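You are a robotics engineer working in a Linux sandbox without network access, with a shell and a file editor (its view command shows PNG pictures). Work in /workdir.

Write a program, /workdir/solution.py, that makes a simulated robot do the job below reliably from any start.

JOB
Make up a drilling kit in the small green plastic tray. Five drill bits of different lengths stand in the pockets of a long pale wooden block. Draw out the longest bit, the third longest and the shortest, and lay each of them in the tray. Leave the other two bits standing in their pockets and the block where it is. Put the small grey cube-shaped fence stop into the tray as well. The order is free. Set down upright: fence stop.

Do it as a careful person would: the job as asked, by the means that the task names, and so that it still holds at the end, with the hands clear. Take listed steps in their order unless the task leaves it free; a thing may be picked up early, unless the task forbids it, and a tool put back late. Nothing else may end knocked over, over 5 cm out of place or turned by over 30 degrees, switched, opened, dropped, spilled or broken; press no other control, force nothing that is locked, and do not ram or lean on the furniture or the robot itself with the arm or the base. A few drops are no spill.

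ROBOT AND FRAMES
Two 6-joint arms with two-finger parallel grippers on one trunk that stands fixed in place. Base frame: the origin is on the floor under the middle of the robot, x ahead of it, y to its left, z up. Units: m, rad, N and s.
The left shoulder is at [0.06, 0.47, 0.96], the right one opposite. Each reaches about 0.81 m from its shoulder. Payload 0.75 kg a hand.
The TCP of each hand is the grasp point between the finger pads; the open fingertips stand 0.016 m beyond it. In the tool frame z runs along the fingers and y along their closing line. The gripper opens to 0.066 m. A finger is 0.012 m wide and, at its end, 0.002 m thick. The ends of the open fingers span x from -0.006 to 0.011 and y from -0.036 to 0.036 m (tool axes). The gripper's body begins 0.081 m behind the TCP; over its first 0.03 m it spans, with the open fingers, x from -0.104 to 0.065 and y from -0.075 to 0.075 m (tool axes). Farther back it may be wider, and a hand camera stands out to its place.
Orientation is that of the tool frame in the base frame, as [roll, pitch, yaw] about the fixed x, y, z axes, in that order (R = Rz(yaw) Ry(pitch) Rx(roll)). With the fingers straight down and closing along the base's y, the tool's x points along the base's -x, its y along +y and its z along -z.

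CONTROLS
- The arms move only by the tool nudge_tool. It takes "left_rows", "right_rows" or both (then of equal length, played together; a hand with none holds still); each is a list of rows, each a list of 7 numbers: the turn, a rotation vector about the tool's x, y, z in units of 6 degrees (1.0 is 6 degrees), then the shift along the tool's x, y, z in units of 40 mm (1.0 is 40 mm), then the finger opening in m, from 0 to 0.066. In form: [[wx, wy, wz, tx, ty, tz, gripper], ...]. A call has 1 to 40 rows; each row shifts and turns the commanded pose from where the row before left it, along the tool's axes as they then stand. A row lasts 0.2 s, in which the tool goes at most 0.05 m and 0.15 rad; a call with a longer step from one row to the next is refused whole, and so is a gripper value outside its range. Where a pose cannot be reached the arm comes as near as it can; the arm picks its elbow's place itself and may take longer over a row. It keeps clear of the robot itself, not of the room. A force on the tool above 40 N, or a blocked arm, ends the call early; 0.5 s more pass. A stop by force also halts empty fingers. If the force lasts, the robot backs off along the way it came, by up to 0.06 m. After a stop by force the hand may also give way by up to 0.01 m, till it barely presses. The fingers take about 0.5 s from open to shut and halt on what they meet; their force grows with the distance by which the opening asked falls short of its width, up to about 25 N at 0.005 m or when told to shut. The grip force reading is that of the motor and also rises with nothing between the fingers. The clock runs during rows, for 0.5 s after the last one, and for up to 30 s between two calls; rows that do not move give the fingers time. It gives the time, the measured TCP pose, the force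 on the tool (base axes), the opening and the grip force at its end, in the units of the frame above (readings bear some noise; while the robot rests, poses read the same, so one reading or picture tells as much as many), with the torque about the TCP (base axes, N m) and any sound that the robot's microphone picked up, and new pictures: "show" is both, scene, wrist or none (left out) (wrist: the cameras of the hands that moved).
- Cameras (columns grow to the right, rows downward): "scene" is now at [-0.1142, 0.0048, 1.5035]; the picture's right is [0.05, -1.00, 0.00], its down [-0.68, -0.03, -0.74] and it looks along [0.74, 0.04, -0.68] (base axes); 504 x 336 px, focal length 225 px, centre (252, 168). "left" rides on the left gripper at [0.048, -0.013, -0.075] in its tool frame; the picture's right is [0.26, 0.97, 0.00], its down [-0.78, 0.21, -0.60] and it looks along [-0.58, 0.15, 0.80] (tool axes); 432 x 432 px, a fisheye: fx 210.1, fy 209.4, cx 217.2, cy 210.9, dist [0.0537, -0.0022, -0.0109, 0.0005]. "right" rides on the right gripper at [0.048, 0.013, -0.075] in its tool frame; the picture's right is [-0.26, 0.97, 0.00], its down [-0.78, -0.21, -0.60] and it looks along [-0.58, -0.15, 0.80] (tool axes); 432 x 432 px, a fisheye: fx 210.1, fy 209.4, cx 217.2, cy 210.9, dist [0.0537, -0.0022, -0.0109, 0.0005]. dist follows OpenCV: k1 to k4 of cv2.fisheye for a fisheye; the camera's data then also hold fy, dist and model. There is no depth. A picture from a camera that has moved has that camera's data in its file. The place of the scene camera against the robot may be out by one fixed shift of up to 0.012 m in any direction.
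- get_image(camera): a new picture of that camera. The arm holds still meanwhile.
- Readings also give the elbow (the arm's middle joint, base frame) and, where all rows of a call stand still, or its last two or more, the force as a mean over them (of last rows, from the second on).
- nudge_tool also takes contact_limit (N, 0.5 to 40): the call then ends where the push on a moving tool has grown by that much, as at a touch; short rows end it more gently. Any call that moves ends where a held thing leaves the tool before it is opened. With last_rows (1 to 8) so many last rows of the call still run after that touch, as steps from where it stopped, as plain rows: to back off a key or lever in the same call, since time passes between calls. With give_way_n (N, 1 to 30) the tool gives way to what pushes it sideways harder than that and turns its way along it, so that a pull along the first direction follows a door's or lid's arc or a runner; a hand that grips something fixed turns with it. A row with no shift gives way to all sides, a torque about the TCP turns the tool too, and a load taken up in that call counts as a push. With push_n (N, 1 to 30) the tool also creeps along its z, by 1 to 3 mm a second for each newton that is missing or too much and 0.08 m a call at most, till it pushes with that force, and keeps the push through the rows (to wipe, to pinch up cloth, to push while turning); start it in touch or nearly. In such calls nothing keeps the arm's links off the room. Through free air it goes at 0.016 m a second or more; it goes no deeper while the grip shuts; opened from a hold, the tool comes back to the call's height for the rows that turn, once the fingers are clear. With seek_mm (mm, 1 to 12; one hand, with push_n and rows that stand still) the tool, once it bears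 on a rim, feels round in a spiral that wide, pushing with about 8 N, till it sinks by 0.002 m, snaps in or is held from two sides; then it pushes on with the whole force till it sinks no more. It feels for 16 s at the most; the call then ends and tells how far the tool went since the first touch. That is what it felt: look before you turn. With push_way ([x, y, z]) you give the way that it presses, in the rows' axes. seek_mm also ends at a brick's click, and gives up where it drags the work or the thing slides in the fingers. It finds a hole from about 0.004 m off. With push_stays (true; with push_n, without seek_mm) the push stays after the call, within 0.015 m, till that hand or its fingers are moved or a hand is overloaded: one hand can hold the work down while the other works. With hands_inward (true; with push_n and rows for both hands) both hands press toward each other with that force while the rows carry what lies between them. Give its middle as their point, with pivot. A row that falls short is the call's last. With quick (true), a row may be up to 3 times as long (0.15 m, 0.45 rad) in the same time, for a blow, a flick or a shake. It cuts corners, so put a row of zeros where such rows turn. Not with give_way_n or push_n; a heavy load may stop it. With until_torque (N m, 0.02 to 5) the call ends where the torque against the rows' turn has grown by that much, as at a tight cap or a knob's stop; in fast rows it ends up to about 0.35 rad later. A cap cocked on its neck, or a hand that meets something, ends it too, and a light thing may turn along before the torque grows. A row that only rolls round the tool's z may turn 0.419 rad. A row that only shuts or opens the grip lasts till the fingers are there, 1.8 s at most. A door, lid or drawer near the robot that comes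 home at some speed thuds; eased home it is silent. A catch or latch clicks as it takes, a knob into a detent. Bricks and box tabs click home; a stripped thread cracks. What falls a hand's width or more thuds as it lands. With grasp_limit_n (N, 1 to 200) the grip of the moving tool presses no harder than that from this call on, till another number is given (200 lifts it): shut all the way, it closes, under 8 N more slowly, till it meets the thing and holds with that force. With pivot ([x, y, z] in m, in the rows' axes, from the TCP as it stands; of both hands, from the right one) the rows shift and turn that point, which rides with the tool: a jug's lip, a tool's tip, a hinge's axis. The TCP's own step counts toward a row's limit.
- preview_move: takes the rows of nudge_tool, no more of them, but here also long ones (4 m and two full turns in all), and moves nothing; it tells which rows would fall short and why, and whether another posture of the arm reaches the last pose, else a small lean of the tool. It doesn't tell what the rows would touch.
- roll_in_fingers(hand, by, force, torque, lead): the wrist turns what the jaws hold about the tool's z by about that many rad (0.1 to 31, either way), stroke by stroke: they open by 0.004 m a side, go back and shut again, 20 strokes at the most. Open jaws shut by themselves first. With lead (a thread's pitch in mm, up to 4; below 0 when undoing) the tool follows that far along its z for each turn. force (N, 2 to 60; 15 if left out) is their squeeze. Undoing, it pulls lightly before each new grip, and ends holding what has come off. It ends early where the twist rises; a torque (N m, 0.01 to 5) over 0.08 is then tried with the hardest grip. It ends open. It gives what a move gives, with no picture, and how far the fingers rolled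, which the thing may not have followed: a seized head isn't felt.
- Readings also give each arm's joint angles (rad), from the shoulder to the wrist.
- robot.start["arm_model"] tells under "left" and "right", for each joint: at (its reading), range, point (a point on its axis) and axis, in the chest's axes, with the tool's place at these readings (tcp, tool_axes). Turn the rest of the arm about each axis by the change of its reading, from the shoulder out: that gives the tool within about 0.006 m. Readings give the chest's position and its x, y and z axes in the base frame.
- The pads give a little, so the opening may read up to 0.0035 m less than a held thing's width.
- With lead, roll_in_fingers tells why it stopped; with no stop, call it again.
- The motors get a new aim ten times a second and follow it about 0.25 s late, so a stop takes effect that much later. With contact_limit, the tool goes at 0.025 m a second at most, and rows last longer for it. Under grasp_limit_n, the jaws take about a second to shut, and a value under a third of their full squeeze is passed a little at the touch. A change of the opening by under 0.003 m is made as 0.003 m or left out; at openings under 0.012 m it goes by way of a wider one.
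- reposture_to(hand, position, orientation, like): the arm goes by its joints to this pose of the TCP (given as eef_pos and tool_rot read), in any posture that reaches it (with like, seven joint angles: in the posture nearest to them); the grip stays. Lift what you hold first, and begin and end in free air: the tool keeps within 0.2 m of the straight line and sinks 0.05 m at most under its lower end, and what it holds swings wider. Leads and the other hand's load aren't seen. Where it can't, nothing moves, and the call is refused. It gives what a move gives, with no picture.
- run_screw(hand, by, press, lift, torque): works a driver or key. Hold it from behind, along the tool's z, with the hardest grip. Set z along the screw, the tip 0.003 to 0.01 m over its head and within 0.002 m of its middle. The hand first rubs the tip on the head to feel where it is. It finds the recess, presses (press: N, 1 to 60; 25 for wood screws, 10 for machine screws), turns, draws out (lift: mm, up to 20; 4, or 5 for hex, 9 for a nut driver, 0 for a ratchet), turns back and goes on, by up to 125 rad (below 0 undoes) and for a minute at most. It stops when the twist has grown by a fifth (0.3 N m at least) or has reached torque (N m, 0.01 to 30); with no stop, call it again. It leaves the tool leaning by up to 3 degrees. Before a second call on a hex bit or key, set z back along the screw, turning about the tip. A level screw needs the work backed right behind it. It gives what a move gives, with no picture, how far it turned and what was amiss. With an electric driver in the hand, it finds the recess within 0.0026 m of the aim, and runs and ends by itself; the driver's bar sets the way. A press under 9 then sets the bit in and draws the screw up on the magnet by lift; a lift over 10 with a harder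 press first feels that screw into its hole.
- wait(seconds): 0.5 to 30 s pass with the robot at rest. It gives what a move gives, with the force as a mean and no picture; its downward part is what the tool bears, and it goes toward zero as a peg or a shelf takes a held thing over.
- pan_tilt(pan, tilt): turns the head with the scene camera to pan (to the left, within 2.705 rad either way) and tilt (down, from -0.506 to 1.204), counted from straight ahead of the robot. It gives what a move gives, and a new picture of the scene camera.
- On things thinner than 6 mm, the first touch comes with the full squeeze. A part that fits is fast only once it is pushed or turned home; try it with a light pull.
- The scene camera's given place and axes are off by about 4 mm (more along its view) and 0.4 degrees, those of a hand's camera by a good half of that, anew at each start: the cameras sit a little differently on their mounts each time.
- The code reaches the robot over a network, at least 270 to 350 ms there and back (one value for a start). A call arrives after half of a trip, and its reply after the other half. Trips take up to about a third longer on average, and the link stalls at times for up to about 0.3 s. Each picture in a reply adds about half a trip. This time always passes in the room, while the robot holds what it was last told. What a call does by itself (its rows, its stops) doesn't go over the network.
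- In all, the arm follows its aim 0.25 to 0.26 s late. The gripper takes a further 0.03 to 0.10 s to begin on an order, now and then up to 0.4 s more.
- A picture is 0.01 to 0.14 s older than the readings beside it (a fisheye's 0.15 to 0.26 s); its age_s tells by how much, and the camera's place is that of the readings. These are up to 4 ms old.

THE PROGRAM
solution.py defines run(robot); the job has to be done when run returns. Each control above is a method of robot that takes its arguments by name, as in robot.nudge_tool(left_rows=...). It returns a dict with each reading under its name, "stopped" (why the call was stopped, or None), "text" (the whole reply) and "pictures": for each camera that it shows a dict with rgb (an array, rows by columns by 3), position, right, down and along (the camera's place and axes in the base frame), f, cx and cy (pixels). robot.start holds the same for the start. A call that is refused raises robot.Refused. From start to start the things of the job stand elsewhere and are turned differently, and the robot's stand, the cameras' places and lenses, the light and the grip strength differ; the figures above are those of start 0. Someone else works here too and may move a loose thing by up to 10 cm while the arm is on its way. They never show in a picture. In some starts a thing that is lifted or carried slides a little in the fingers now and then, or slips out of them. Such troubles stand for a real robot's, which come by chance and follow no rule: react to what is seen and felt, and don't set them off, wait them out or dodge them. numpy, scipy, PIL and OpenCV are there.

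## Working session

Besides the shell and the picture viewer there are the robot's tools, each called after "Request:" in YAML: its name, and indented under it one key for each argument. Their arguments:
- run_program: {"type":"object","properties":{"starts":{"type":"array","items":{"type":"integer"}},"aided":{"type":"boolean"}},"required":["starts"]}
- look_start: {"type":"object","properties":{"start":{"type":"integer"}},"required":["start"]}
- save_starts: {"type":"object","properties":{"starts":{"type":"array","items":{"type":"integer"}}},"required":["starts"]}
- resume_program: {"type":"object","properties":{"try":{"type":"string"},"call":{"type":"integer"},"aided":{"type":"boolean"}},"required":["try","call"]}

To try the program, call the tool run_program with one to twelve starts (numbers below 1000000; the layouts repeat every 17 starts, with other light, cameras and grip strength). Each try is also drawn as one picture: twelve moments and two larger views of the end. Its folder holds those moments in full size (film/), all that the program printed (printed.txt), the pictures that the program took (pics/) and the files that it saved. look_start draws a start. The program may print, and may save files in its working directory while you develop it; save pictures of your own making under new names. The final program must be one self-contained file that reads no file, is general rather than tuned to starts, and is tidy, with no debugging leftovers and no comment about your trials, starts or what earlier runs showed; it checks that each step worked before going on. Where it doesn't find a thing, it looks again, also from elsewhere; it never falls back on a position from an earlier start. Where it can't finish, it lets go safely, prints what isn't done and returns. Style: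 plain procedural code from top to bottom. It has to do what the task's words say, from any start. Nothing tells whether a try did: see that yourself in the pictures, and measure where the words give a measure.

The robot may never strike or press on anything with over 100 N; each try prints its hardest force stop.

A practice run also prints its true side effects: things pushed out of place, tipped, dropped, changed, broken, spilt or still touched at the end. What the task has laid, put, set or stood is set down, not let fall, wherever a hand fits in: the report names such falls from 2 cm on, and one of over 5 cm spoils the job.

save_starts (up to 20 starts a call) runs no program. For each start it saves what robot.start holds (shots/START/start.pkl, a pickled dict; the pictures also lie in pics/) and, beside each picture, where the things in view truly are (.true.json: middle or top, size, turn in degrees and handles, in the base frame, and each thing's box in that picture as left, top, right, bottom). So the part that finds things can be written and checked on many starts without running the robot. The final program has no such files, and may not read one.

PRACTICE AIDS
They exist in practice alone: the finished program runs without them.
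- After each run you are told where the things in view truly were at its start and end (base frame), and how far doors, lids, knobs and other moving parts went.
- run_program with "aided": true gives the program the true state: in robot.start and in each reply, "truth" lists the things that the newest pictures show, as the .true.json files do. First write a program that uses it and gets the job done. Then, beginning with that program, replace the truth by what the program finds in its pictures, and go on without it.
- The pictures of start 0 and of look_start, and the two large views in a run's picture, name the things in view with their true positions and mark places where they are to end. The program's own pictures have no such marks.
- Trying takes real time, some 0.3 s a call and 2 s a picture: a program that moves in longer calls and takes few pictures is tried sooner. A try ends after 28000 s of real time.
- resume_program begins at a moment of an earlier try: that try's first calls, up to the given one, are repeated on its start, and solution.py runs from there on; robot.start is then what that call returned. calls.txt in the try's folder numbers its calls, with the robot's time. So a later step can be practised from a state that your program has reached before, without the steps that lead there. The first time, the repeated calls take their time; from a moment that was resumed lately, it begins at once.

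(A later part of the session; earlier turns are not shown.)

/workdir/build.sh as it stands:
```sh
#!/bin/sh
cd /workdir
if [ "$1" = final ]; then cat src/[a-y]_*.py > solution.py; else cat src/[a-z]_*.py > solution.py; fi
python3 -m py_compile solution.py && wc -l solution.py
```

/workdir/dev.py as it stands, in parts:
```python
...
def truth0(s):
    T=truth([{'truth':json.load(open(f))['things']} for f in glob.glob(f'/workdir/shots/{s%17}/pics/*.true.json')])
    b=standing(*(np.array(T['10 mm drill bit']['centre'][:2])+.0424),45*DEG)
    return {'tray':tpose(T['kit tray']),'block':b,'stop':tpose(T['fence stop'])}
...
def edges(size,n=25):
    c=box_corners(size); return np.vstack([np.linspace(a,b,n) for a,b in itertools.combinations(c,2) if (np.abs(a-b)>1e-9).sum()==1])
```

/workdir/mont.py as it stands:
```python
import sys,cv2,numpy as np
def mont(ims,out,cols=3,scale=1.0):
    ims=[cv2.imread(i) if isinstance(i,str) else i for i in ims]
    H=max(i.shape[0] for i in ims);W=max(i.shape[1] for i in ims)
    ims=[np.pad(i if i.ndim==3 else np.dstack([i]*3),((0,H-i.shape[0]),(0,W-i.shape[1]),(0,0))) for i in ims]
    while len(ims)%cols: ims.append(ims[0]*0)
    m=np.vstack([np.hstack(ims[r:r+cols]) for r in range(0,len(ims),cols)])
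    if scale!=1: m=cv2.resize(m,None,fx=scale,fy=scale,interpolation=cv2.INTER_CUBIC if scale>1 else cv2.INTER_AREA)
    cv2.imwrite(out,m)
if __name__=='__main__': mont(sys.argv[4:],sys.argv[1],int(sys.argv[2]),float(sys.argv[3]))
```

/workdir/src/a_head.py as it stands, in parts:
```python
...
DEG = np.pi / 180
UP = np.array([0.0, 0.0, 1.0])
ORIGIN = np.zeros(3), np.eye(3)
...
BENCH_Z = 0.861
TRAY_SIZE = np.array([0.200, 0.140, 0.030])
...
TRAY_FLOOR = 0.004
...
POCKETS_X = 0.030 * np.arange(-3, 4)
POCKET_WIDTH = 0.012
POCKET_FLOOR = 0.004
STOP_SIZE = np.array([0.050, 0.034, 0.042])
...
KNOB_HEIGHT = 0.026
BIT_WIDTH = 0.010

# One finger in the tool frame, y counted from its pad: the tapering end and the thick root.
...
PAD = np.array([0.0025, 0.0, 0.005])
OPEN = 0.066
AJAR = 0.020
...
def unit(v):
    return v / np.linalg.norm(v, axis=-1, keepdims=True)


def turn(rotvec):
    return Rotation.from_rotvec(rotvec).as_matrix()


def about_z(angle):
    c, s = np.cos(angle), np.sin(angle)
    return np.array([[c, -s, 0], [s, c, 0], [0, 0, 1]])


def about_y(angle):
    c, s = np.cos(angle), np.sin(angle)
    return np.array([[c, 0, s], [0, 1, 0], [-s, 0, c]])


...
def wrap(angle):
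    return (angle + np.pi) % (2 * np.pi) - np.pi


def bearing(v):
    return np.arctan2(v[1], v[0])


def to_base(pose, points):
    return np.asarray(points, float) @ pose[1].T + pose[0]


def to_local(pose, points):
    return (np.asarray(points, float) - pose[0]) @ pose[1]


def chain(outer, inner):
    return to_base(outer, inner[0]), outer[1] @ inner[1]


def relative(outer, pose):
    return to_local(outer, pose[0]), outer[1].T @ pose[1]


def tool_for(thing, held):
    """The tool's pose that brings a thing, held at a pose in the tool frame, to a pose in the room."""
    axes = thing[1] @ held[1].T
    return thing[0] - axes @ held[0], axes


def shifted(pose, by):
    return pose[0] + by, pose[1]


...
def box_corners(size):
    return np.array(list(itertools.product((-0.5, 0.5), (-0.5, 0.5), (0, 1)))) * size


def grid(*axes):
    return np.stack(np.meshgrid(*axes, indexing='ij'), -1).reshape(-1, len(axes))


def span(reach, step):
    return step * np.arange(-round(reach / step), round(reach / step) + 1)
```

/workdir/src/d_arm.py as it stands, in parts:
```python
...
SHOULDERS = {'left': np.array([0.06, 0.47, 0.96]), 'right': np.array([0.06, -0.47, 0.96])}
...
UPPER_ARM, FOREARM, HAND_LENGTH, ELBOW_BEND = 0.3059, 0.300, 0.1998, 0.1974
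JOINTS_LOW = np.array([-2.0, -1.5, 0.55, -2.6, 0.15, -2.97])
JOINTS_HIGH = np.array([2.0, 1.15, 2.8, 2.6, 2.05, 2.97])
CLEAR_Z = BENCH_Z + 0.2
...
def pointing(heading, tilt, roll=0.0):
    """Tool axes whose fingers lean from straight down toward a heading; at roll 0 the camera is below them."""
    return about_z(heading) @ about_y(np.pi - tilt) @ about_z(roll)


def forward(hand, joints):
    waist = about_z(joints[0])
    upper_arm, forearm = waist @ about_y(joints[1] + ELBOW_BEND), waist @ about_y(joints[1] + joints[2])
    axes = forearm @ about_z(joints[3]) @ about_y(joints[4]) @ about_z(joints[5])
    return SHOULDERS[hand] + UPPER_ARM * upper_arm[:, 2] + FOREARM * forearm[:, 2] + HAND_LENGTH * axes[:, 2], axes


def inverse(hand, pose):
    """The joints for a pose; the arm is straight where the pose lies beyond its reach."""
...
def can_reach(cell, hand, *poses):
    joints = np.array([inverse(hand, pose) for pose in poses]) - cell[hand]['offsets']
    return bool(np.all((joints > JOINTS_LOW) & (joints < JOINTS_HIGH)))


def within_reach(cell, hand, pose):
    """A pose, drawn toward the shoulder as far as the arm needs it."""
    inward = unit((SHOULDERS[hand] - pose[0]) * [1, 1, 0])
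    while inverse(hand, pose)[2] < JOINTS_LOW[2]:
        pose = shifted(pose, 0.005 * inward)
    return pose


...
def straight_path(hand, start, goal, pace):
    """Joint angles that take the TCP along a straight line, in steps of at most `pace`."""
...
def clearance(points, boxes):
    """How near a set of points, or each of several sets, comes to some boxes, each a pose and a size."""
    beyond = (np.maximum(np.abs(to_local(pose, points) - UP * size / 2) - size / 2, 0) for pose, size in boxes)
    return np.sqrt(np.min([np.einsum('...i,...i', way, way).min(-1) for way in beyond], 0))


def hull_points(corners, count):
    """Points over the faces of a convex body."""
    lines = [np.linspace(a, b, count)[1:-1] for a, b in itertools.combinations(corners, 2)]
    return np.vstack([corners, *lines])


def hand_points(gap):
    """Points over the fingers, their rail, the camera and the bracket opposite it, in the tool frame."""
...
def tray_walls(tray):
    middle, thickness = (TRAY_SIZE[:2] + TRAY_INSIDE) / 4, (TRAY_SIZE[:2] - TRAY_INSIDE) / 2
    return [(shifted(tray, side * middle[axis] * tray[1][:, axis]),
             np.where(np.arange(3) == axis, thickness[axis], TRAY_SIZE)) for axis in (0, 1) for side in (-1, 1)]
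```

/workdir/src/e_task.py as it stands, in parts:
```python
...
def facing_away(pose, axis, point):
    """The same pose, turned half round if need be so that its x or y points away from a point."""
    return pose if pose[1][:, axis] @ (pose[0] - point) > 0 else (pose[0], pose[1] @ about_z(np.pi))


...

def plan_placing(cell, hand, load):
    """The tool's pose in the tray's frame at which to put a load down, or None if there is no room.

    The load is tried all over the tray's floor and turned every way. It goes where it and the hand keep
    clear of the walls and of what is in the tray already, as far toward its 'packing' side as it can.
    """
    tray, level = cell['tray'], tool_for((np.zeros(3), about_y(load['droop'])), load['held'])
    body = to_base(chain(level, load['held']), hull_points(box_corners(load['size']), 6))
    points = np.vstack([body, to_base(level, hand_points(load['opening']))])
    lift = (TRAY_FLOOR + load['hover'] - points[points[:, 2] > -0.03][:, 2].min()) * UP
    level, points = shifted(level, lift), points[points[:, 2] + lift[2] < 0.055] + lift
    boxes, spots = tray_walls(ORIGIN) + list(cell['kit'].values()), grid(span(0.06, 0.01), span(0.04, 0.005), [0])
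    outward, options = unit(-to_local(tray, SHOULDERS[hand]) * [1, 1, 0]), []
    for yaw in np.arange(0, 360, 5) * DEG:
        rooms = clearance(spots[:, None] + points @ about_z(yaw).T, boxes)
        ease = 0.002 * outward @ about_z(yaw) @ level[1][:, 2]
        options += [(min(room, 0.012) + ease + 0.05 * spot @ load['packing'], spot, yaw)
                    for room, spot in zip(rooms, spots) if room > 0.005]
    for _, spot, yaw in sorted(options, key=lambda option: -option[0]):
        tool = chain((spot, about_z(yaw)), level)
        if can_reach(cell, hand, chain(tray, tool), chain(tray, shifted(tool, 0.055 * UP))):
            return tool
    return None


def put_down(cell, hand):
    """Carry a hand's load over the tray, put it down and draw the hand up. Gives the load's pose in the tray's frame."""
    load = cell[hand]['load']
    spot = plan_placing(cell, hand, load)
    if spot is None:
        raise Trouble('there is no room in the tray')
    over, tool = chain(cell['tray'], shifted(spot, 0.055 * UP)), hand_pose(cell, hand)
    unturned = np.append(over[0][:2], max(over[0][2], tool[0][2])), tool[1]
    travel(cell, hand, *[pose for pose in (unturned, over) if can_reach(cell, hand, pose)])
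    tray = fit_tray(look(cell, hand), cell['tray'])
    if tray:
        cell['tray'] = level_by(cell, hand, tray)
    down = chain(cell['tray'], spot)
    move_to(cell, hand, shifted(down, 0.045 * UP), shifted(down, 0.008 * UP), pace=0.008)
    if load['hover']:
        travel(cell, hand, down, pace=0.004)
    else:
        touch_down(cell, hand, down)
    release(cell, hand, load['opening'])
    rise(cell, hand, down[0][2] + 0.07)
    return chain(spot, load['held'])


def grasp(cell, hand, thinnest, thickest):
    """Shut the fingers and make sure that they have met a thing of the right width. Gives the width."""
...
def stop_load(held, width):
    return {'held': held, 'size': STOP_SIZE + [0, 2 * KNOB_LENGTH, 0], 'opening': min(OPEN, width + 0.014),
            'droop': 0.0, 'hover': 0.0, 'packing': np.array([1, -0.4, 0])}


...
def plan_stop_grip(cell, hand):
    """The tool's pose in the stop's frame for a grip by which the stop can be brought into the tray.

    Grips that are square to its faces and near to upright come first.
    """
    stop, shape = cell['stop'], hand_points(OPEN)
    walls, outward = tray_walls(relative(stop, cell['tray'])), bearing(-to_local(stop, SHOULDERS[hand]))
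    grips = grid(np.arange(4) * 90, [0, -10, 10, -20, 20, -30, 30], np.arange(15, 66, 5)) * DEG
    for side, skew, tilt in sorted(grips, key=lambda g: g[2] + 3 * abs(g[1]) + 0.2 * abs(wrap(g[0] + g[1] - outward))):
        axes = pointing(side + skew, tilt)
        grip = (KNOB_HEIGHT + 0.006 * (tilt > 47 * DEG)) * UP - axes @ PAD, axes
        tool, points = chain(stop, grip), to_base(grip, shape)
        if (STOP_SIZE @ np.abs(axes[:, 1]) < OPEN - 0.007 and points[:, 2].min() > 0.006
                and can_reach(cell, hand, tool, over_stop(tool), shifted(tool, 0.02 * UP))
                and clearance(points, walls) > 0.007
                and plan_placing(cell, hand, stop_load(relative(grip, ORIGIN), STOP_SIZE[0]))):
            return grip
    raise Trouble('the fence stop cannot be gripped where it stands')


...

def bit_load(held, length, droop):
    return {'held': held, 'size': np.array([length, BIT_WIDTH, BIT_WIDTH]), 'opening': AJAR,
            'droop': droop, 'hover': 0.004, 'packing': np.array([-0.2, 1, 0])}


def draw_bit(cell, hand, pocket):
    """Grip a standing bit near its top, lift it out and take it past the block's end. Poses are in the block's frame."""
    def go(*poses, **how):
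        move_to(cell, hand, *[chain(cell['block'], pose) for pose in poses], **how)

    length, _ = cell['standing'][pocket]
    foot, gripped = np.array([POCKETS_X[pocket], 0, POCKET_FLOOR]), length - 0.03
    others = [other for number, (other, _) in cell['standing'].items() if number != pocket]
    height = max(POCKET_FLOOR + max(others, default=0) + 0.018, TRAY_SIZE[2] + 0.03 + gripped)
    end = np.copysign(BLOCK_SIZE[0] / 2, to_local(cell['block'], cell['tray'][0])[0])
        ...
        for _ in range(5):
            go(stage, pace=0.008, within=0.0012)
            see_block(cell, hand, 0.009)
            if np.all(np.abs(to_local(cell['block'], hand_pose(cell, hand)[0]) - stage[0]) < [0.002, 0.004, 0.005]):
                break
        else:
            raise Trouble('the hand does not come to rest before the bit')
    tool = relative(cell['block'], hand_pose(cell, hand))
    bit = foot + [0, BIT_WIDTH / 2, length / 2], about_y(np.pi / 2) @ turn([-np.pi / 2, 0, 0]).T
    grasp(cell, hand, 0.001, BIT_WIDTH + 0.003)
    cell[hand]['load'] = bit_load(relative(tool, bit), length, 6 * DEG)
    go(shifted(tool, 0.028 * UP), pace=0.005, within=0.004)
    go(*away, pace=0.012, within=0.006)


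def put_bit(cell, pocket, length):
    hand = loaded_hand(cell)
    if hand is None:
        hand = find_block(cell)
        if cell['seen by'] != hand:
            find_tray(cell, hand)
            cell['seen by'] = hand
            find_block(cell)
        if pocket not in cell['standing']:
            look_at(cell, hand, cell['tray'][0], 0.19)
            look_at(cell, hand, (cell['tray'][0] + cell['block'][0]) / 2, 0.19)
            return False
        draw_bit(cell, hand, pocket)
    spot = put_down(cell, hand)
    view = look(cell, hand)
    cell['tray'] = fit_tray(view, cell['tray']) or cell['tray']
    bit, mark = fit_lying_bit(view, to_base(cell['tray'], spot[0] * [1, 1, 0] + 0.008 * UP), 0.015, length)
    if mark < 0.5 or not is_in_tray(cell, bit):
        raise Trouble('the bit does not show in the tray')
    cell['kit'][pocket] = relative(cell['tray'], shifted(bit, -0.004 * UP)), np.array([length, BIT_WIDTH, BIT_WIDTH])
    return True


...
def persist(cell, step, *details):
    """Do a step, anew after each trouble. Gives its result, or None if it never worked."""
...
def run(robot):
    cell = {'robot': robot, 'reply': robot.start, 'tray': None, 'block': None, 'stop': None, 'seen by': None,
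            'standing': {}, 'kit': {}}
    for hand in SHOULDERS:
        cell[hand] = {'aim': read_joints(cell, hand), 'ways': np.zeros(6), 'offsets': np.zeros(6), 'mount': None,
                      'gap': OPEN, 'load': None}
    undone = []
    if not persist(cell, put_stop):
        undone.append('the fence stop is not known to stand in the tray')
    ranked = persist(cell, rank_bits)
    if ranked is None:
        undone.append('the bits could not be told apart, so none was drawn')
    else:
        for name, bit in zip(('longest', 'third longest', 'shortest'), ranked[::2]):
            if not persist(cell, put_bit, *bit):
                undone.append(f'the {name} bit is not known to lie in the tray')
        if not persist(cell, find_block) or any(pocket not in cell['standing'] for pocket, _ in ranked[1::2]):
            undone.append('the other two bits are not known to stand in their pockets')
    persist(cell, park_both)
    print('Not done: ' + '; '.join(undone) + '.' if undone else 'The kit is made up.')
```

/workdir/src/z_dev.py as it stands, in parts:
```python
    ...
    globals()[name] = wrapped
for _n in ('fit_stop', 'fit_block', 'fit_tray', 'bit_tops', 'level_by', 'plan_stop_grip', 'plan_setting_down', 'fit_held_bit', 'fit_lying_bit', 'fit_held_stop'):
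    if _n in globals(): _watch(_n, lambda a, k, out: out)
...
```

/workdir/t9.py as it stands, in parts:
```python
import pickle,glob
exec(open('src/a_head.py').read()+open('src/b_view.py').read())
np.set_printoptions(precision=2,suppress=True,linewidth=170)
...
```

```bash
cd /workdir && python3 - <<'E'
p='src/e_task.py'; s=open(p).read()
s=s.replace("about_y(np.pi / 2) @ turn([-np.pi / 2, 0, 0]).T","about_z(-np.pi / 2) @ about_y(np.pi / 2)")
s=s.replace("points[points[:, 2] > -0.03][:, 2].min()","points[:, 2].min()")
open(p,'w').write(s)
p='src/z_dev.py'; s=open(p).read()
s=s.replace("'bit_tops'","'standing_bit'").replace("'plan_setting_down'","'plan_placing'")
open(p,'w').write(s)
E
cat > t26.py <<'E'
from dev import *
rng=np.random.default_rng(int(sys.argv[1]))
def mk(T):
    c={'tray':facing_away(T['tray'],0,ORIGIN[0]),'block':T['block'],'stop':T['stop'],'kit':{}}
    for h in SHOULDERS: c[h]={'offsets':np.zeros(6)}
    return c
def carry_room(c,hand,start,load,spot):
    over=chain(c['tray'],shifted(spot,0.055*UP)); tool=within_reach(c,hand,shifted(start,.055*UP))
    unt=np.append(over[0][:2],max(over[0][2],tool[0][2])),tool[1]
    path=[inverse(hand,tool)]
    for g in [p for p in (unt,over) if can_reach(c,hand,p)]: path+=straight_path(hand,path[-1],g,.01)
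    pts=np.vstack([hand_points(.04),to_base(load['held'],hull_points(box_corners(STOP_SIZE),4))])
    P=[to_base(forward(hand,q),pts) for q in path]
    return min(clearance(p,tray_walls(c['tray'])) for p in P),min(p[:,2].min() for p in P)-BENCH_Z,np.array(path)[:,4].min()
for k in range(17):
  T=truth0(k)
  for trial in range(int(sys.argv[2])):
    c=mk(T)
    if trial or sys.argv[1]!='0':
        while True:
            a=rng.uniform(0,7); d=rng.uniform(.05,.1)
            st=T['stop'][0]+d*np.array([np.cos(a),np.sin(a),0]),T['stop'][1]@about_z(rng.uniform(-.5,.5))
            if clearance(to_base(st,edges(STOP_SIZE,5)),[(c['tray'],TRAY_SIZE)])>.008 and np.linalg.norm((st[0]-SHOULDERS['right'])[:2])<.76: break
        c['stop']=st
    t=time.time(); r=np.linalg.norm((c['stop'][0]-SHOULDERS['right'])[:2]); gap=clearance(to_base(c['stop'],edges(STOP_SIZE,5)),[(c['tray'],TRAY_SIZE)])
    try:
        g=plan_stop_grip(c,'right'); load=stop_load(relative(g,ORIGIN),.05); spot=plan_placing(c,'right',load); th=chain(spot,load['held'])
        hd=bearing(g[1][:,2])/DEG
        print(k,f'r {r:.3f} gap {gap:.3f} tilt {np.arccos(-g[1][2,2])/DEG:.0f} skew {(hd+45)%90-45:.0f} spot',th[0][:2]*1000,round(bearing(spot[1][:,2])/DEG),np.array(carry_room(c,'right',chain(c['stop'],g),load,spot))*[1000,1000,57],f'{time.time()-t:.1f}s')
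    except Trouble as e: print(k,f'r {r:.3f} gap {gap:.3f} FAIL yaw {(bearing(c["stop"][1][:,0])-bearing(c["stop"][0]-SHOULDERS["right"]))/DEG%180:.0f} {time.time()-t:.1f}s')
E
python3 t26.py 0 1 & python3 t26.py 1 5 > my/o1.txt; wait; cat my/o1.txt
```

```text
0 r 0.706 gap 0.165 tilt 50 skew 0 spot [ 40. -20.] 75 [27.  54.6 14.3] 2.2s
1 r 0.534 gap 0.096 tilt 15 skew 0 spot [ 40. -25.] 90 [27.1 55.  59.5] 1.3s
2 r 0.623 gap 0.095 tilt 20 skew 0 spot [ 40. -25.] 90 [27.1 55.  65.3] 1.6s
3 r 0.564 gap 0.037 tilt 15 skew 0 spot [ 40. -25.] 90 [26.3 55.  65.4] 1.4s
4 r 0.605 gap 0.028 tilt 15 skew 0 spot [ 40. -25.] 90 [26.  55.  75.1] 1.2s
5 r 0.548 gap 0.131 tilt 15 skew 0 spot [ 40. -25.] 90 [27.4 55.  59.5] 1.2s
6 r 0.564 gap 0.049 tilt 15 skew -0 spot [ 40. -25.] 90 [26.6 55.  59.5] 1.2s
7 r 0.602 gap 0.088 tilt 15 skew 0 spot [ 40. -25.] 90 [27.  55.  65.6] 1.2s
8 r 0.665 gap 0.065 tilt 35 skew 0 spot [ 40. -25.] 85 [26.3 55.  29.9] 1.3s
9 r 0.481 gap 0.047 tilt 15 skew 0 spot [ 40. -25.] 90 [26.4 55.  59.5] 1.3s
10 r 0.578 gap 0.044 tilt 15 skew 0 spot [ 40. -25.] 90 [26.5 55.  66.7] 1.2s
11 r 0.696 gap 0.090 tilt 45 skew 0 spot [ 40. -15.] 75 [26.8 55.  18.5] 1.6s
12 r 0.694 gap 0.135 tilt 35 skew -0 spot [ 40. -25.] 85 [27.  55.  26.4] 1.3s
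13 r 0.682 gap 0.023 tilt 35 skew -0 spot [ 40. -25.] 85 [25.8 55.  39.6] 1.4s
14 r 0.616 gap 0.029 tilt 15 skew 0 spot [ 40. -25.] 90 [26.  55.  66.3] 1.3s
15 r 0.617 gap 0.050 tilt 15 skew -0 spot [ 40. -25.] 90 [26.5 55.  65.4] 1.3s
16 r 0.654 gap 0.015 tilt 45 skew 20 spot [ 40. -15.] 80 [25.7 52.8 18.4] 1.7s
0 r 0.608 gap 0.120 tilt 15 skew 0 spot [ 40. -25.] 90 [27.4 55.  59.5] 1.6s
0 r 0.752 gap 0.237 tilt 60 skew -20 spot [ 40. -15.] 75 [25.  49.4 16.7] 2.2s
0 r 0.681 gap 0.079 tilt 35 skew 0 spot [ 40. -25.] 85 [26.9 55.  29.2] 1.7s
0 r 0.653 gap 0.119 tilt 25 skew 0 spot [ 40. -25.] 85 [27.3 55.  44.5] 1.6s
0 r 0.740 gap 0.156 tilt 60 skew -20 spot [ 40. -15.] 75 [24.9 48.5 15.9] 2.1s
1 r 0.539 gap 0.018 tilt 15 skew -0 spot [ 40. -25.] 90 [25.7 55.  59.5] 1.3s
1 r 0.620 gap 0.124 tilt 20 skew 0 spot [ 40. -25.] 90 [27.4 55.  52.1] 1.5s
1 r 0.538 gap 0.033 tilt 15 skew 0 spot [ 40. -25.] 90 [26.2 55.  59.5] 1.4s
1 r 0.479 gap 0.076 tilt 15 skew 0 spot [ 40. -25.] 90 [26.9 55.  59.5] 1.5s
1 r 0.566 gap 0.168 tilt 15 skew -0 spot [ 40. -25.] 90 [27.8 55.  59.5] 1.5s
2 r 0.699 gap 0.132 tilt 45 skew 0 spot [ 40. -20.] 80 [27.6 55.  23.7] 1.7s
2 r 0.705 gap 0.121 tilt 50 skew 0 spot [ 40. -20.] 80 [27.6 55.  16.9] 1.8s
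2 r 0.572 gap 0.110 tilt 15 skew 0 spot [ 40. -25.] 90 [27.4 55.  72.6] 1.4s
2 r 0.548 gap 0.074 tilt 15 skew 0 spot [ 40. -25.] 90 [26.9 55.  72. ] 1.6s
2 r 0.700 gap 0.071 tilt 50 skew 0 spot [ 40. -20.] 80 [27.  55.  16.9] 1.8s
3 r 0.579 gap 0.099 tilt 15 skew 0 spot [ 40. -25.] 90 [27.2 55.  65.4] 1.4s
3 r 0.604 gap 0.012 tilt 30 skew 0 spot [ 40. -25.] 85 [25.6 55.  41.7] 1.4s
3 r 0.630 gap 0.118 tilt 20 skew 0 spot [ 40. -25.] 90 [27.5 55.  57.3] 1.4s
3 r 0.547 gap 0.120 tilt 15 skew 0 spot [ 40. -25.] 90 [27.5 55.  65.4] 1.4s
3 r 0.621 gap 0.056 tilt 20 skew 0 spot [ 40. -25.] 90 [26.6 55.  57.3] 1.4s
4 r 0.666 gap 0.080 tilt 30 skew 0 spot [ 40. -25.] 85 [27.1 55.  47.4] 1.4s
4 r 0.684 gap 0.081 tilt 35 skew 0 spot [ 40. -25.] 85 [27.1 55.  38.8] 1.4s
4 r 0.659 gap 0.120 tilt 25 skew 0 spot [ 40. -25.] 85 [27.5 55.  56.2] 1.4s
4 r 0.635 gap 0.082 tilt 20 skew 0 spot [ 40. -25.] 90 [27.1 55.  65.3] 1.4s
4 r 0.584 gap 0.075 tilt 15 skew 0 spot [ 40. -25.] 90 [26.8 55.  75.1] 1.4s
5 r 0.610 gap 0.173 tilt 15 skew 0 spot [ 40. -25.] 90 [27.7 55.  59.5] 1.4s
5 r 0.623 gap 0.133 tilt 15 skew 0 spot [ 40. -25.] 90 [27.4 55.  59.5] 1.4s
5 r 0.559 gap 0.206 tilt 15 skew 0 spot [ 40. -25.] 90 [27.7 55.  59.5] 1.4s
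5 r 0.621 gap 0.199 tilt 20 skew 0 spot [ 40. -25.] 90 [27.7 55.  52.1] 1.4s
5 r 0.515 gap 0.051 tilt 15 skew 0 spot [ 40. -25.] 90 [26.6 55.  59.5] 1.4s
6 r 0.626 gap 0.055 tilt 20 skew -0 spot [ 40. -25.] 90 [26.5 55.  52. ] 1.4s
6 r 0.627 gap 0.069 tilt 20 skew -0 spot [ 40. -25.] 90 [26.7 55.  52. ] 1.4s
6 r 0.545 gap 0.096 tilt 15 skew -0 spot [ 40. -25.] 90 [27.1 55.  59.5] 1.4s
6 r 0.481 gap 0.063 tilt 15 skew -0 spot [ 40. -25.] 90 [26.7 55.  59.5] 1.4s
6 r 0.624 gap 0.050 tilt 15 skew -0 spot [ 40. -25.] 90 [26.5 55.  59.5] 1.4s
7 r 0.592 gap 0.023 tilt 15 skew 0 spot [ 40. -25.] 90 [26.  55.  65.6] 1.4s
7 r 0.690 gap 0.111 tilt 45 skew 0 spot [ 40. -20.] 80 [27.6 55.  18.8] 1.7s
7 r 0.621 gap 0.166 tilt 20 skew 0 spot [ 40. -25.] 90 [27.8 55.  57.4] 1.4s
7 r 0.583 gap 0.149 tilt 15 skew 0 spot [ 40. -25.] 90 [27.6 55.  65.6] 1.4s
7 r 0.542 gap 0.061 tilt 15 skew 0 spot [ 40. -25.] 90 [26.7 55.  64.6] 1.4s
8 r 0.576 gap 0.014 tilt 15 skew 0 spot [ 40. -25.] 90 [25.7 55.  60.5] 1.4s
8 r 0.686 gap 0.134 tilt 40 skew 0 spot [ 40. -20.] 80 [27.6 55.  22. ] 1.6s
8 r 0.736 gap 0.115 tilt 60 skew -10 spot [20.  0.] 95 [25.1 54.5 16.9] 2.1s
8 r 0.705 gap 0.116 tilt 45 skew 0 spot [ 40. -10.] 70 [27.1 55.  18.8] 1.8s
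8 r 0.713 gap 0.076 tilt 50 skew 0 spot [ 40. -20.] 70 [25.9 53.  13.9] 1.7s
9 r 0.526 gap 0.111 tilt 15 skew 0 spot [ 40. -25.] 90 [27.3 55.  59.5] 1.4s
9 r 0.420 gap 0.099 tilt 15 skew 0 spot [ 40. -25.] 90 [27.1 55.  55.9] 1.3s
9 r 0.386 gap 0.054 tilt 15 skew 0 spot [ 40. -25.] 90 [26.5 55.  56.1] 1.3s
9 r 0.486 gap 0.121 tilt 15 skew 0 spot [ 40. -25.] 90 [27.2 55.  59.5] 1.3s
9 r 0.527 gap 0.084 tilt 15 skew 0 spot [ 40. -25.] 90 [27.  55.  59.5] 1.3s
10 r 0.638 gap 0.050 tilt 20 skew 0 spot [ 40. -25.] 90 [26.5 55.  58.5] 1.3s
10 r 0.512 gap 0.090 tilt 15 skew 0 spot [ 40. -25.] 90 [27.1 55.  62.1] 1.4s
10 r 0.632 gap 0.037 tilt 20 skew 0 spot [ 40. -25.] 90 [26.2 55.  58.5] 1.4s
10 r 0.649 gap 0.119 tilt 25 skew 0 spot [ 40. -25.] 85 [27.4 55.  50.1] 1.2s
10 r 0.675 gap 0.069 tilt 35 skew 0 spot [ 40. -25.] 85 [26.8 55.  34. ] 1.4s
11 r 0.714 gap 0.155 tilt 65 skew 0 spot [ 50. -15.] 70 [27.7 54.9 25.9] 2.3s
11 r 0.753 gap 0.149 tilt 65 skew 20 spot [ 50. -15.] 70 [27.1 54.6 25.9] 2.2s
11 r 0.642 gap 0.064 tilt 25 skew 0 spot [ 40. -25.] 85 [26.6 55.  44.5] 1.3s
11 r 0.686 gap 0.124 tilt 35 skew 0 spot [ 40. -25.] 85 [27.2 55.  29.2] 1.3s
11 r 0.754 gap 0.147 tilt 60 skew 0 spot [ 40. -15.] 75 [25.8 51.8 12.5] 2.0s
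12 r 0.622 gap 0.077 tilt 20 skew -0 spot [ 40. -25.] 90 [26.8 55.  48.4] 1.3s
12 r 0.759 gap 0.199 tilt 60 skew -0 spot [ 40. -15.] 75 [27.3 54.9 18.4] 2.1s
12 r 0.641 gap 0.107 tilt 20 skew -0 spot [ 40. -25.] 90 [27.  55.  48.4] 1.4s
12 r 0.699 gap 0.127 tilt 40 skew -0 spot [ 40. -20.] 80 [26.9 55.  19.8] 1.6s
12 r 0.648 gap 0.134 tilt 25 skew -0 spot [ 40. -25.] 85 [27.3 55.  41.1] 1.4s
13 r 0.738 gap 0.073 tilt 50 skew -0 spot [ 40. -20.] 75 [26.5 55.  17.6] 1.7s
13 r 0.712 gap 0.074 tilt 40 skew -0 spot [ 40. -20.] 80 [26.8 55.  31.6] 1.6s
13 r 0.745 gap 0.022 FAIL yaw 107 0.0s
13 r 0.739 gap 0.080 tilt 50 skew -0 spot [ 40. -20.] 75 [26.6 55.  16.3] 1.8s
13 r 0.760 gap 0.070 tilt 60 skew -0 spot [ 30. -25.] 90 [26.2 54.8  8.8] 2.2s
14 r 0.685 gap 0.030 tilt 35 skew 0 spot [ 40. -25.] 85 [25.9 55.  34. ] 1.5s
14 r 0.564 gap 0.064 tilt 15 skew 0 spot [ 40. -25.] 90 [26.8 55.  66.7] 1.4s
14 r 0.662 gap 0.116 tilt 35 skew 0 spot [ 40. -25.] 85 [27.5 55.  34. ] 1.5s
14 r 0.582 gap 0.085 tilt 15 skew 0 spot [ 40. -25.] 90 [27.1 55.  66.7] 1.5s
14 r 0.667 gap 0.058 tilt 35 skew 0 spot [ 40. -25.] 85 [26.9 55.  34. ] 1.5s
15 r 0.553 gap 0.106 tilt 15 skew -0 spot [ 40. -25.] 90 [27.1 55.  65.4] 1.5s
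15 r 0.618 gap 0.107 tilt 15 skew -0 spot [ 40. -25.] 90 [27.1 55.  65.4] 1.5s
15 r 0.547 gap 0.020 tilt 15 skew -0 spot [ 40. -25.] 90 [25.7 55.  65.4] 1.3s
15 r 0.689 gap 0.078 tilt 45 skew 0 spot [ 40. -20.] 80 [27.1 55.  21.6] 1.7s
15 r 0.685 gap 0.084 tilt 40 skew -0 spot [ 40. -20.] 80 [27.3 55.  28.4] 1.5s
16 r 0.608 gap 0.039 tilt 15 skew 0 spot [ 40. -25.] 90 [26.3 55.  66.3] 1.3s
16 r 0.736 gap 0.068 tilt 55 skew 0 spot [ 40. -10.] 70 [26.5 54.9 13.8] 1.9s
16 r 0.707 gap 0.041 tilt 40 skew 0 spot [ 40. -20.] 80 [25.9 55.  26.1] 1.5s
16 r 0.744 gap 0.068 FAIL yaw 73 0.0s
16 r 0.707 gap 0.046 tilt 40 skew 0 spot [ 40. -20.] 80 [26.  55.  26.1] 1.5s
```

```bash
cd /workdir && python3 - <<'E'
p='src/e_task.py'; s=open(p).read()
a=s.index("    grips = grid(np.arange(4) * 90"); b=s.index("        tool, points = chain(stop, grip)")
s=s[:a]+'''    grips = grid(np.arange(4) * np.pi / 2, span(30, 10) * DEG, np.arange(15, 66, 5) * DEG, [0, 0.006, 0.011])
    costs = grips[:, 2] + 3 * np.abs(grips[:, 1]) + 30 * grips[:, 3] + 0.2 * np.abs(wrap(grips[:, :2].sum(1) - outward))
    for side, skew, tilt, higher in grips[np.argsort(costs)]:
        axes = pointing(side + skew, tilt)
        grip = (KNOB_HEIGHT + higher) * UP - axes @ PAD, axes
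'''+s[b:]
s=s.replace("Grips that are square to its faces and near to upright come first.","Grips that are square to its faces, near to upright and deep come first.")
open(p,'w').write(s)
E
cat > t27.py <<'E'
from dev import *
for k in map(int,sys.argv[1:]):
    T=truth0(k)
    c={'tray':facing_away(T['tray'],0,ORIGIN[0]),'block':facing_away(T['block'],1,SHOULDERS['left']),'stop':T['stop'],'kit':{}}
    for h in SHOULDERS: c[h]={'offsets':np.zeros(6)}
    g=plan_stop_grip(c,'right'); load=stop_load(relative(g,ORIGIN),.05 if abs(g[1][0,1])>.7 else .041); spot=plan_placing(c,'right',load); th=chain(spot,load['held'])
    c['kit']['stop']=th,load['size']; hd=bearing(g[1][:,2])/DEG
    out=f'{k} tilt {np.arccos(-g[1][2,2])/DEG:.0f} skew {(hd+45)%90-45:.0f} h {to_base(g,PAD)[2]:.3f} stop {th[0][:2]*1000}'
    for pocket,length in ((5,.12),(3,.096),(1,.084)):
        foot=np.array([POCKETS_X[pocket],0,POCKET_FLOOR]); gripped=length-.03
        height=max(POCKET_FLOOR+.108+.018,.06+gripped); end=.1*np.sign(to_local(c['block'],c['tray'][0])[0])
        for tilt in np.arange(45,63,3)*DEG:
            axes=pointing(np.pi/2,tilt); grip=foot+gripped*UP-axes@PAD,axes; before=shifted(grip,[0,-.034,.012])
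            away=[(np.array([x,grip[0][1]+y,height]),axes) for x,y in ((foot[0],0),(foot[0],.025),(end,.025))]
            if can_reach(c,'left',*[chain(c['block'],p) for p in (grip,before,*away)]): break
        else: out+=' NOREACH'
        bit=foot+[0,BIT_WIDTH/2,length/2],about_z(-np.pi/2)@about_y(np.pi/2)
        load=bit_load(relative(grip,bit),length,6*DEG); t=time.time(); spot=plan_placing(c,'left',load)
        if spot is None: out+=' | NONE'; continue
        th=chain(spot,load['held']); pts=np.vstack([to_base(th,hull_points(box_corners(load['size']),6)),to_base(spot,hand_points(AJAR))])
        room=clearance(pts,tray_walls(ORIGIN)+list(c['kit'].values()))
        over=chain(c['tray'],shifted(spot,.055*UP)); tool=chain(c['block'],away[-1]); unt=np.append(over[0][:2],max(over[0][2],tool[0][2])),tool[1]
        out+=f' | t{tilt/DEG:.0f} {th[0]*1000} {bearing(th[1][:,0])/DEG:.0f} room {room*1000:.0f} q{inverse("left",chain(c["tray"],spot))[[2,4,5]]/DEG} {can_reach(c,"left",unt)}'
        c['kit'][pocket]=(th[0]*[1,1,0]+.004*UP,about_z(bearing(th[1][:,0]))),load['size']
    print(out)
E
python3 t27.py 0 1 2 3 4 5 6 7 > my/o0.txt & python3 t27.py 8 9 10 11 12 13 14 15 16 > my/o1.txt; wait; cat my/o0.txt my/o1.txt
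```

```text
0 tilt 50 skew 0 h 0.026 stop [ 40. -15.] | t45 [ 0.  30.  14.3] 15 room 13 q[ 67.4  40.3 129.1] True | t45 [-40. -10.  13.] 5 room 6 q[ 77.7  32.4 135.2] True | NONE
1 tilt 15 skew 0 h 0.026 stop [ 40. -25.] | t45 [ 0.  30.  14.3] 15 room 13 q[ 67.4  40.3 129.1] True | t45 [-10.   0.  13.] 25 room 7 q[ 55.6  52.5 116.8] True | NONE
2 tilt 20 skew 0 h 0.026 stop [ 40. -25.] | t45 [ 0.  30.  14.3] 15 room 13 q[ 75.1  32.4 141.3] True | t45 [-10.   0.  13.] 25 room 7 q[ 68.4  42.  123. ] True | NONE
3 tilt 15 skew 0 h 0.026 stop [ 40. -25.] | t45 [ 0.  30.  14.3] 15 room 13 q[ 88.4  30.3 125.3] True | t45 [-10.   0.  13.] 25 room 7 q[ 81.   41.3 110.1] True | NONE
4 tilt 15 skew 0 h 0.026 stop [ 40. -25.] | t45 [ 0.  30.  14.3] 15 room 13 q[ 75.1  32.4 141.3] True | t45 [-10.   0.  13.] 25 room 7 q[ 68.4  42.  123. ] True | NONE
5 tilt 15 skew 0 h 0.026 stop [ 40. -25.] | t45 [ 0.  30.  14.3] 15 room 13 q[ 67.4  40.3 129.1] True | t45 [-10.   0.  13.] 25 room 7 q[ 55.6  52.5 116.8] True | NONE
6 tilt 15 skew -0 h 0.026 stop [ 40. -25.] | t45 [ 0.  30.  14.3] 15 room 13 q[ 84.2  34.9 119.9] True | t45 [-10.   0.  13.] 25 room 7 q[ 74.8  46.6 107.5] True | NONE
7 tilt 15 skew 0 h 0.026 stop [ 40. -25.] | t45 [ 0.  30.  14.3] 15 room 13 q[ 72.4  35.8 134.2] True | t45 [-10.   0.  13.] 25 room 7 q[ 63.6  46.7 119. ] True | NONE
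8 tilt 35 skew 0 h 0.026 stop [ 40. -25.] | t45 [ 0.  30.  14.3] 15 room 13 q[ 43.7  49.6 138.4] True | t45 [-40. -10.  13.] 5 room 6 q[ 59.3  39.4 144. ] True | NONE
9 tilt 15 skew 0 h 0.026 stop [ 40. -25.] | t45 [ 0.  30.  14.3] 15 room 13 q[ 84.2  34.9 119.9] True | t45 [-10.   0.  13.] 25 room 7 q[ 74.8  46.6 107.5] True | NONE
10 tilt 15 skew 0 h 0.026 stop [ 40. -25.] | t45 [ 0.  30.  14.3] 15 room 13 q[ 50.3  44.7 142.6] True | t45 [-30.  -5.  13.] 20 room 6 q[ 52.8  47.7 130. ] True | NONE
11 tilt 45 skew 0 h 0.026 stop [ 40. -15.] | t45 [ 0.  30.  14.3] 15 room 13 q[ 67.4  40.3 129.1] True | t45 [-40. -10.  13.] 5 room 6 q[ 77.7  32.4 135.2] True | NONE
12 tilt 35 skew -0 h 0.026 stop [ 40. -25.] | t45 [ 0.  30.  14.3] 15 room 13 q[ 60.3  45.6 125.8] True | t45 [-40. -10.  13.] 5 room 6 q[ 71.   37.4 130.7] True | NONE
13 tilt 35 skew -0 h 0.026 stop [ 40. -25.] | t45 [ 0.  30.  14.3] 15 room 13 q[ 54.6  41.  148.3] True | t45 [-30.  -5.  13.] 25 room 6 q[ 55.3  47.2 127.9] True | NONE
14 tilt 15 skew 0 h 0.026 stop [ 40. -25.] | t45 [ 0.  30.  14.3] 15 room 13 q[ 50.3  44.7 142.6] True | t45 [-30.  -5.  13.] 20 room 6 q[ 52.8  47.7 130. ] True | NONE
15 tilt 15 skew -0 h 0.026 stop [ 40. -25.] | t45 [ 0.  30.  14.3] 15 room 13 q[ 88.4  30.3 125.3] True | t45 [-10.   0.  13.] 25 room 7 q[ 81.   41.3 110.1] True | NONE
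16 tilt 45 skew 20 h 0.026 stop [ 40. -20.] | t45 [ 0.  30.  14.3] 15 room 13 q[ 50.3  44.7 142.6] True | t45 [-40. -10.  13.] 5 room 6 q[ 64.8  35.2 150. ] True | NONE
```

```bash
cd /workdir && python3 - <<'E'
p='src/e_task.py'; s=open(p).read()
a=s.index("def plan_placing"); b=s.index("def put_down")
s=s[:a]+'''def plan_placing(cell, hand, load):
    """The tool's pose in the tray's frame at which to put a load down, or None if there is no room.

    The load is tried round the place meant for it, turned every way, for a pose in which it and the hand
    keep clear of the walls and of what is in the tray already.
    """
    tray, level = cell['tray'], tool_for((np.zeros(3), about_y(load['droop'])), load['held'])
    body = to_base(chain(level, load['held']), hull_points(box_corners(load['size']), 8))
    points = np.vstack([body, to_base(level, hand_points(load['opening']))])
    lift = (TRAY_FLOOR + load['hover'] - points[:, 2].min()) * UP
    level, points = shifted(level, lift), points[points[:, 2] + lift[2] < 0.05] + lift
    boxes, shifts = tray_walls(ORIGIN) + list(cell['kit'].values()), grid(span(0.028, 0.004), span(0.02, 0.004), [0])
    spots, outward, options = shifts + [*load['place'], 0], unit(-to_local(tray, SHOULDERS[hand]) * [1, 1, 0]), []
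    for axes in map(about_z, np.arange(0, 360, 5) * DEG):
        rooms = clearance(spots[:, None] + points @ axes.T, boxes)
        astray = np.abs(shifts[:, 0]) + np.abs(shifts[:, 1:2] + body @ axes[1]).mean(1)
        marks = np.minimum(rooms, 0.008) - 0.1 * astray + 0.001 * outward @ axes @ level[1][:, 2]
        options += [(mark, (spot, axes)) for mark, room, spot in zip(marks, rooms, spots) if room > 0.003]
    for _, placing in sorted(options, key=lambda option: -option[0]):
        tool = chain(placing, level)
        if can_reach(cell, hand, chain(tray, tool), chain(tray, shifted(tool, 0.055 * UP))):
            return tool
    return None


'''+s[b:]
s=s.replace("""'opening': min(OPEN, width + 0.014),
            'droop': 0.0, 'hover': 0.0, 'packing': np.array([1, -0.4, 0])}""","""'opening': min(OPEN, width + 0.01),
            'droop': 0.0, 'hover': 0.0, 'place': STOP_PLACE}""")
s=s.replace('''def bit_load(held, length, droop):
    return {'held': held, 'size': np.array([length, BIT_WIDTH, BIT_WIDTH]), 'opening': AJAR,
            'droop': droop, 'hover': 0.004, 'packing': np.array([-0.2, 1, 0])}
''','''def bit_load(held, length, width, place, droop):
    return {'held': held, 'size': np.array([length, width, width]), 'opening': width + 0.01,
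            'droop': droop, 'hover': 0.004, 'place': place}
''')
s=s.replace("def draw_bit(cell, hand, pocket):","def draw_bit(cell, hand, pocket, place):")
s=s.replace('''    bit = foot + [0, BIT_WIDTH / 2, length / 2], about_z(-np.pi / 2) @ about_y(np.pi / 2)
    grasp(cell, hand, 0.001, BIT_WIDTH + 0.003)
    cell[hand]['load'] = bit_load(relative(tool, bit), length, 6 * DEG)
''','''    width = grasp(cell, hand, 0.001, POCKET_WIDTH) + 0.0015
    bit = np.array([tool[0][0], width / 2, POCKET_FLOOR + length / 2]), about_z(-np.pi / 2) @ about_y(np.pi / 2)
    cell[hand]['load'] = bit_load(relative(tool, bit), length, width, place, 6 * DEG)
''')
s=s.replace("def put_bit(cell, pocket, length):","def put_bit(cell, pocket, length, place):").replace("        draw_bit(cell, hand, pocket)\n","        draw_bit(cell, hand, pocket, place)\n")
s=s.replace("np.array([length, BIT_WIDTH, BIT_WIDTH])\n    return True","np.array([length, 0.008, 0.008])\n    return True")
s=s.replace("""for name, bit in zip(('longest', 'third longest', 'shortest'), ranked[::2]):
            if not persist(cell, put_bit, *bit):""","""for name, bit, place in zip(('longest', 'third longest', 'shortest'), ranked[::2], BIT_PLACES):
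            if not persist(cell, put_bit, *bit, place):""")
open(p,'w').write(s)
p='src/a_head.py'; s=open(p).read()
s=s.replace("BIT_WIDTH = 0.010\n","""
# Where the kit is meant to go in the tray, whose x points away from the robot.
STOP_PLACE = (0.056, -0.026)
BIT_PLACES = ((-0.012, 0.036), (-0.030, 0.008), (-0.038, -0.022))
""")
open(p,'w').write(s)
s=open('t27.py').read()
s=s.replace("for pocket,length in ((5,.12),(3,.096),(1,.084)):","for (pocket,length,width),place in zip(((5,.12,.01),(3,.096,.006),(1,.084,.004)),BIT_PLACES):").replace("BIT_WIDTH","width").replace("length,6*DEG","length,width,place,6*DEG").replace("hand_points(AJAR)","hand_points(load['opening'])")
open('t27.py','w').write(s)
E
python3 t27.py 0 1 2 3 4 5 6 7 > my/o0.txt & python3 t27.py 8 9 10 11 12 13 14 15 16 > my/o1.txt; wait; cat my/o0.txt my/o1.txt
```

```text
0 tilt 50 skew 0 h 0.026 stop [ 52. -18.] | t45 [-12.   32.   14.3] 5 room 8 q[ 76.4  31.1 143.6] True | t45 [-30.    0.   14.6] 0 room 8 q[ 77.1  29.5 147.8] True | t45 [-34.  -26.   16.2] -5 room 8 q[ 74.9  29.4 154.8] True
1 tilt 15 skew 0 h 0.026 stop [ 56. -22.] | t45 [-12.   32.   14.3] 5 room 8 q[ 76.4  31.1 143.6] True | t45 [-30.    0.   14.6] 0 room 8 q[ 77.1  29.5 147.8] True | t45 [-34.  -26.   16.2] -5 room 8 q[ 74.9  29.4 154.8] True
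2 tilt 20 skew 0 h 0.026 stop [ 52. -18.] | t45 [-12.   32.   14.3] 5 room 8 q[ 81.6  25.6 163. ] True | t45 [-26.    4.   14.6] 10 room 8 q[ 80.7  28.4 144.8] True | t45 [-30.  -30.   16.2] -15 room 8 q[  80.2   26.4 -158.1] True
3 tilt 15 skew 0 h 0.026 stop [ 56. -22.] | t45 [-12.   32.   14.3] 5 room 8 q[ 94.8  22.  144.3] True | t45 [-30.    0.   14.6] 0 room 8 q[ 95.9  20.4 148.8] True | t45 [-34.  -26.   16.2] -5 room 8 q[ 94.4  20.  157.2] True
4 tilt 15 skew 0 h 0.026 stop [ 52. -22.] | t45 [-12.   32.   14.3] 5 room 8 q[ 81.6  25.6 163. ] True | t45 [-26.    0.   14.6] 5 room 9 q[ 81.6  26.1 155.5] True | t45 [-30.  -30.   16.2] -15 room 8 q[  80.2   26.4 -158.1] True
5 tilt 15 skew 0 h 0.026 stop [ 56. -18.] | t45 [-12.   32.   14.3] 5 room 8 q[ 76.4  31.1 143.6] True | t45 [-30.    0.   14.6] 0 room 8 q[ 77.1  29.5 147.8] True | t45 [-34.  -26.   16.2] -5 room 8 q[ 74.9  29.4 154.8] True
6 tilt 15 skew -0 h 0.026 stop [ 56. -18.] | t45 [-12.   32.   14.3] 5 room 8 q[ 91.7  25.7 134.5] True | t45 [-30.    0.   14.6] 0 room 8 q[ 92.2  24.1 138.3] True | t45 [-34.  -26.   16.2] -5 room 8 q[ 90.2  23.5 145.9] True
7 tilt 15 skew 0 h 0.026 stop [ 56. -18.] | t45 [-12.   32.   14.3] 5 room 8 q[ 80.1  27.7 152.1] True | t45 [-30.    0.   14.6] 0 room 8 q[ 81.4  26.  156.8] True | t45 [-34.  -26.   16.2] -5 room 8 q[ 79.7  26.  164.2] True
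8 tilt 35 skew 0 h 0.026 stop [ 52. -22.] | t45 [-12.   32.   14.3] 5 room 8 q[ 57.   39.1 151.3] True | t45 [-30.    0.   14.6] 0 room 8 q[ 58.3  37.4 155.3] True | t45 [-34.  -26.   16.2] -5 room 8 q[ 55.3  37.9 161.6] True
9 tilt 15 skew 0 h 0.026 stop [ 56. -18.] | t45 [-12.   32.   14.3] 5 room 8 q[ 91.7  25.7 134.5] True | t45 [-30.    0.   14.6] 0 room 8 q[ 92.2  24.1 138.3] True | t45 [-34.  -26.   16.2] -5 room 8 q[ 90.2  23.5 145.9] True
10 tilt 15 skew 0 h 0.026 stop [ 56. -22.] | t45 [-12.   32.   14.3] 5 room 8 q[ 61.   35.9 158.3] True | t45 [-30.    0.   14.6] 0 room 8 q[ 62.9  34.1 162.7] True | t48 [-38.  -22.   16.4] 5 room 8 q[ 56.3  42.6 153. ] True
11 tilt 45 skew 0 h 0.026 stop [ 52. -22.] | t45 [-12.   32.   14.3] 5 room 8 q[ 76.4  31.1 143.6] True | t45 [-30.    0.   14.6] 0 room 8 q[ 77.1  29.5 147.8] True | t45 [-34.  -26.   16.2] -5 room 8 q[ 74.9  29.4 154.8] True
12 tilt 35 skew -0 h 0.026 stop [ 52. -22.] | t45 [-12.   32.   14.3] 5 room 8 q[ 71.1  35.5 137.5] True | t45 [-30.    0.   14.6] 0 room 8 q[ 71.2  33.9 141.4] True | t45 [-34.  -26.   16.2] -5 room 8 q[ 68.4  33.8 148.1] True
13 tilt 35 skew -0 h 0.026 stop [ 52. -22.] | t45 [-12.   32.   14.3] 5 room 8 q[ 63.4  33.8 166.5] True | t45 [-26.    0.   14.6] 5 room 9 q[ 63.5  34.  160.9] True | t54 [-38.  -26.   16.7] 5 room 10 q[ 51.2  50.6 163. ] True
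14 tilt 15 skew 0 h 0.026 stop [ 56. -18.] | t45 [-12.   32.   14.3] 5 room 8 q[ 61.   35.9 158.3] True | t45 [-30.    0.   14.6] 0 room 8 q[ 62.9  34.1 162.7] True | t48 [-38.  -22.   16.4] 5 room 8 q[ 56.3  42.6 153. ] True
15 tilt 15 skew -0 h 0.026 stop [ 56. -18.] | t45 [-12.   32.   14.3] 5 room 8 q[ 94.8  22.  144.3] True | t45 [-30.    0.   14.6] 0 room 8 q[ 95.9  20.4 148.8] True | t45 [-34.  -26.   16.2] -5 room 8 q[ 94.4  20.  157.2] True
16 tilt 45 skew 20 h 0.026 stop [ 56. -14.] | t45 [-12.   32.   14.3] 5 room 8 q[ 61.   35.9 158.3] True | t45 [-30.    0.   14.6] 0 room 8 q[ 62.9  34.1 162.7] True | t48 [-38.  -22.   16.4] 5 room 8 q[ 56.3  42.6 153. ] True
```

```bash
cd /workdir && sed -i 's/0.15, -2.97\]/0.15, -2.86]/; s/2.05, 2.97\]/2.05, 2.86]/' src/d_arm.py && ./build.sh
```

```text
1194 solution.py
```

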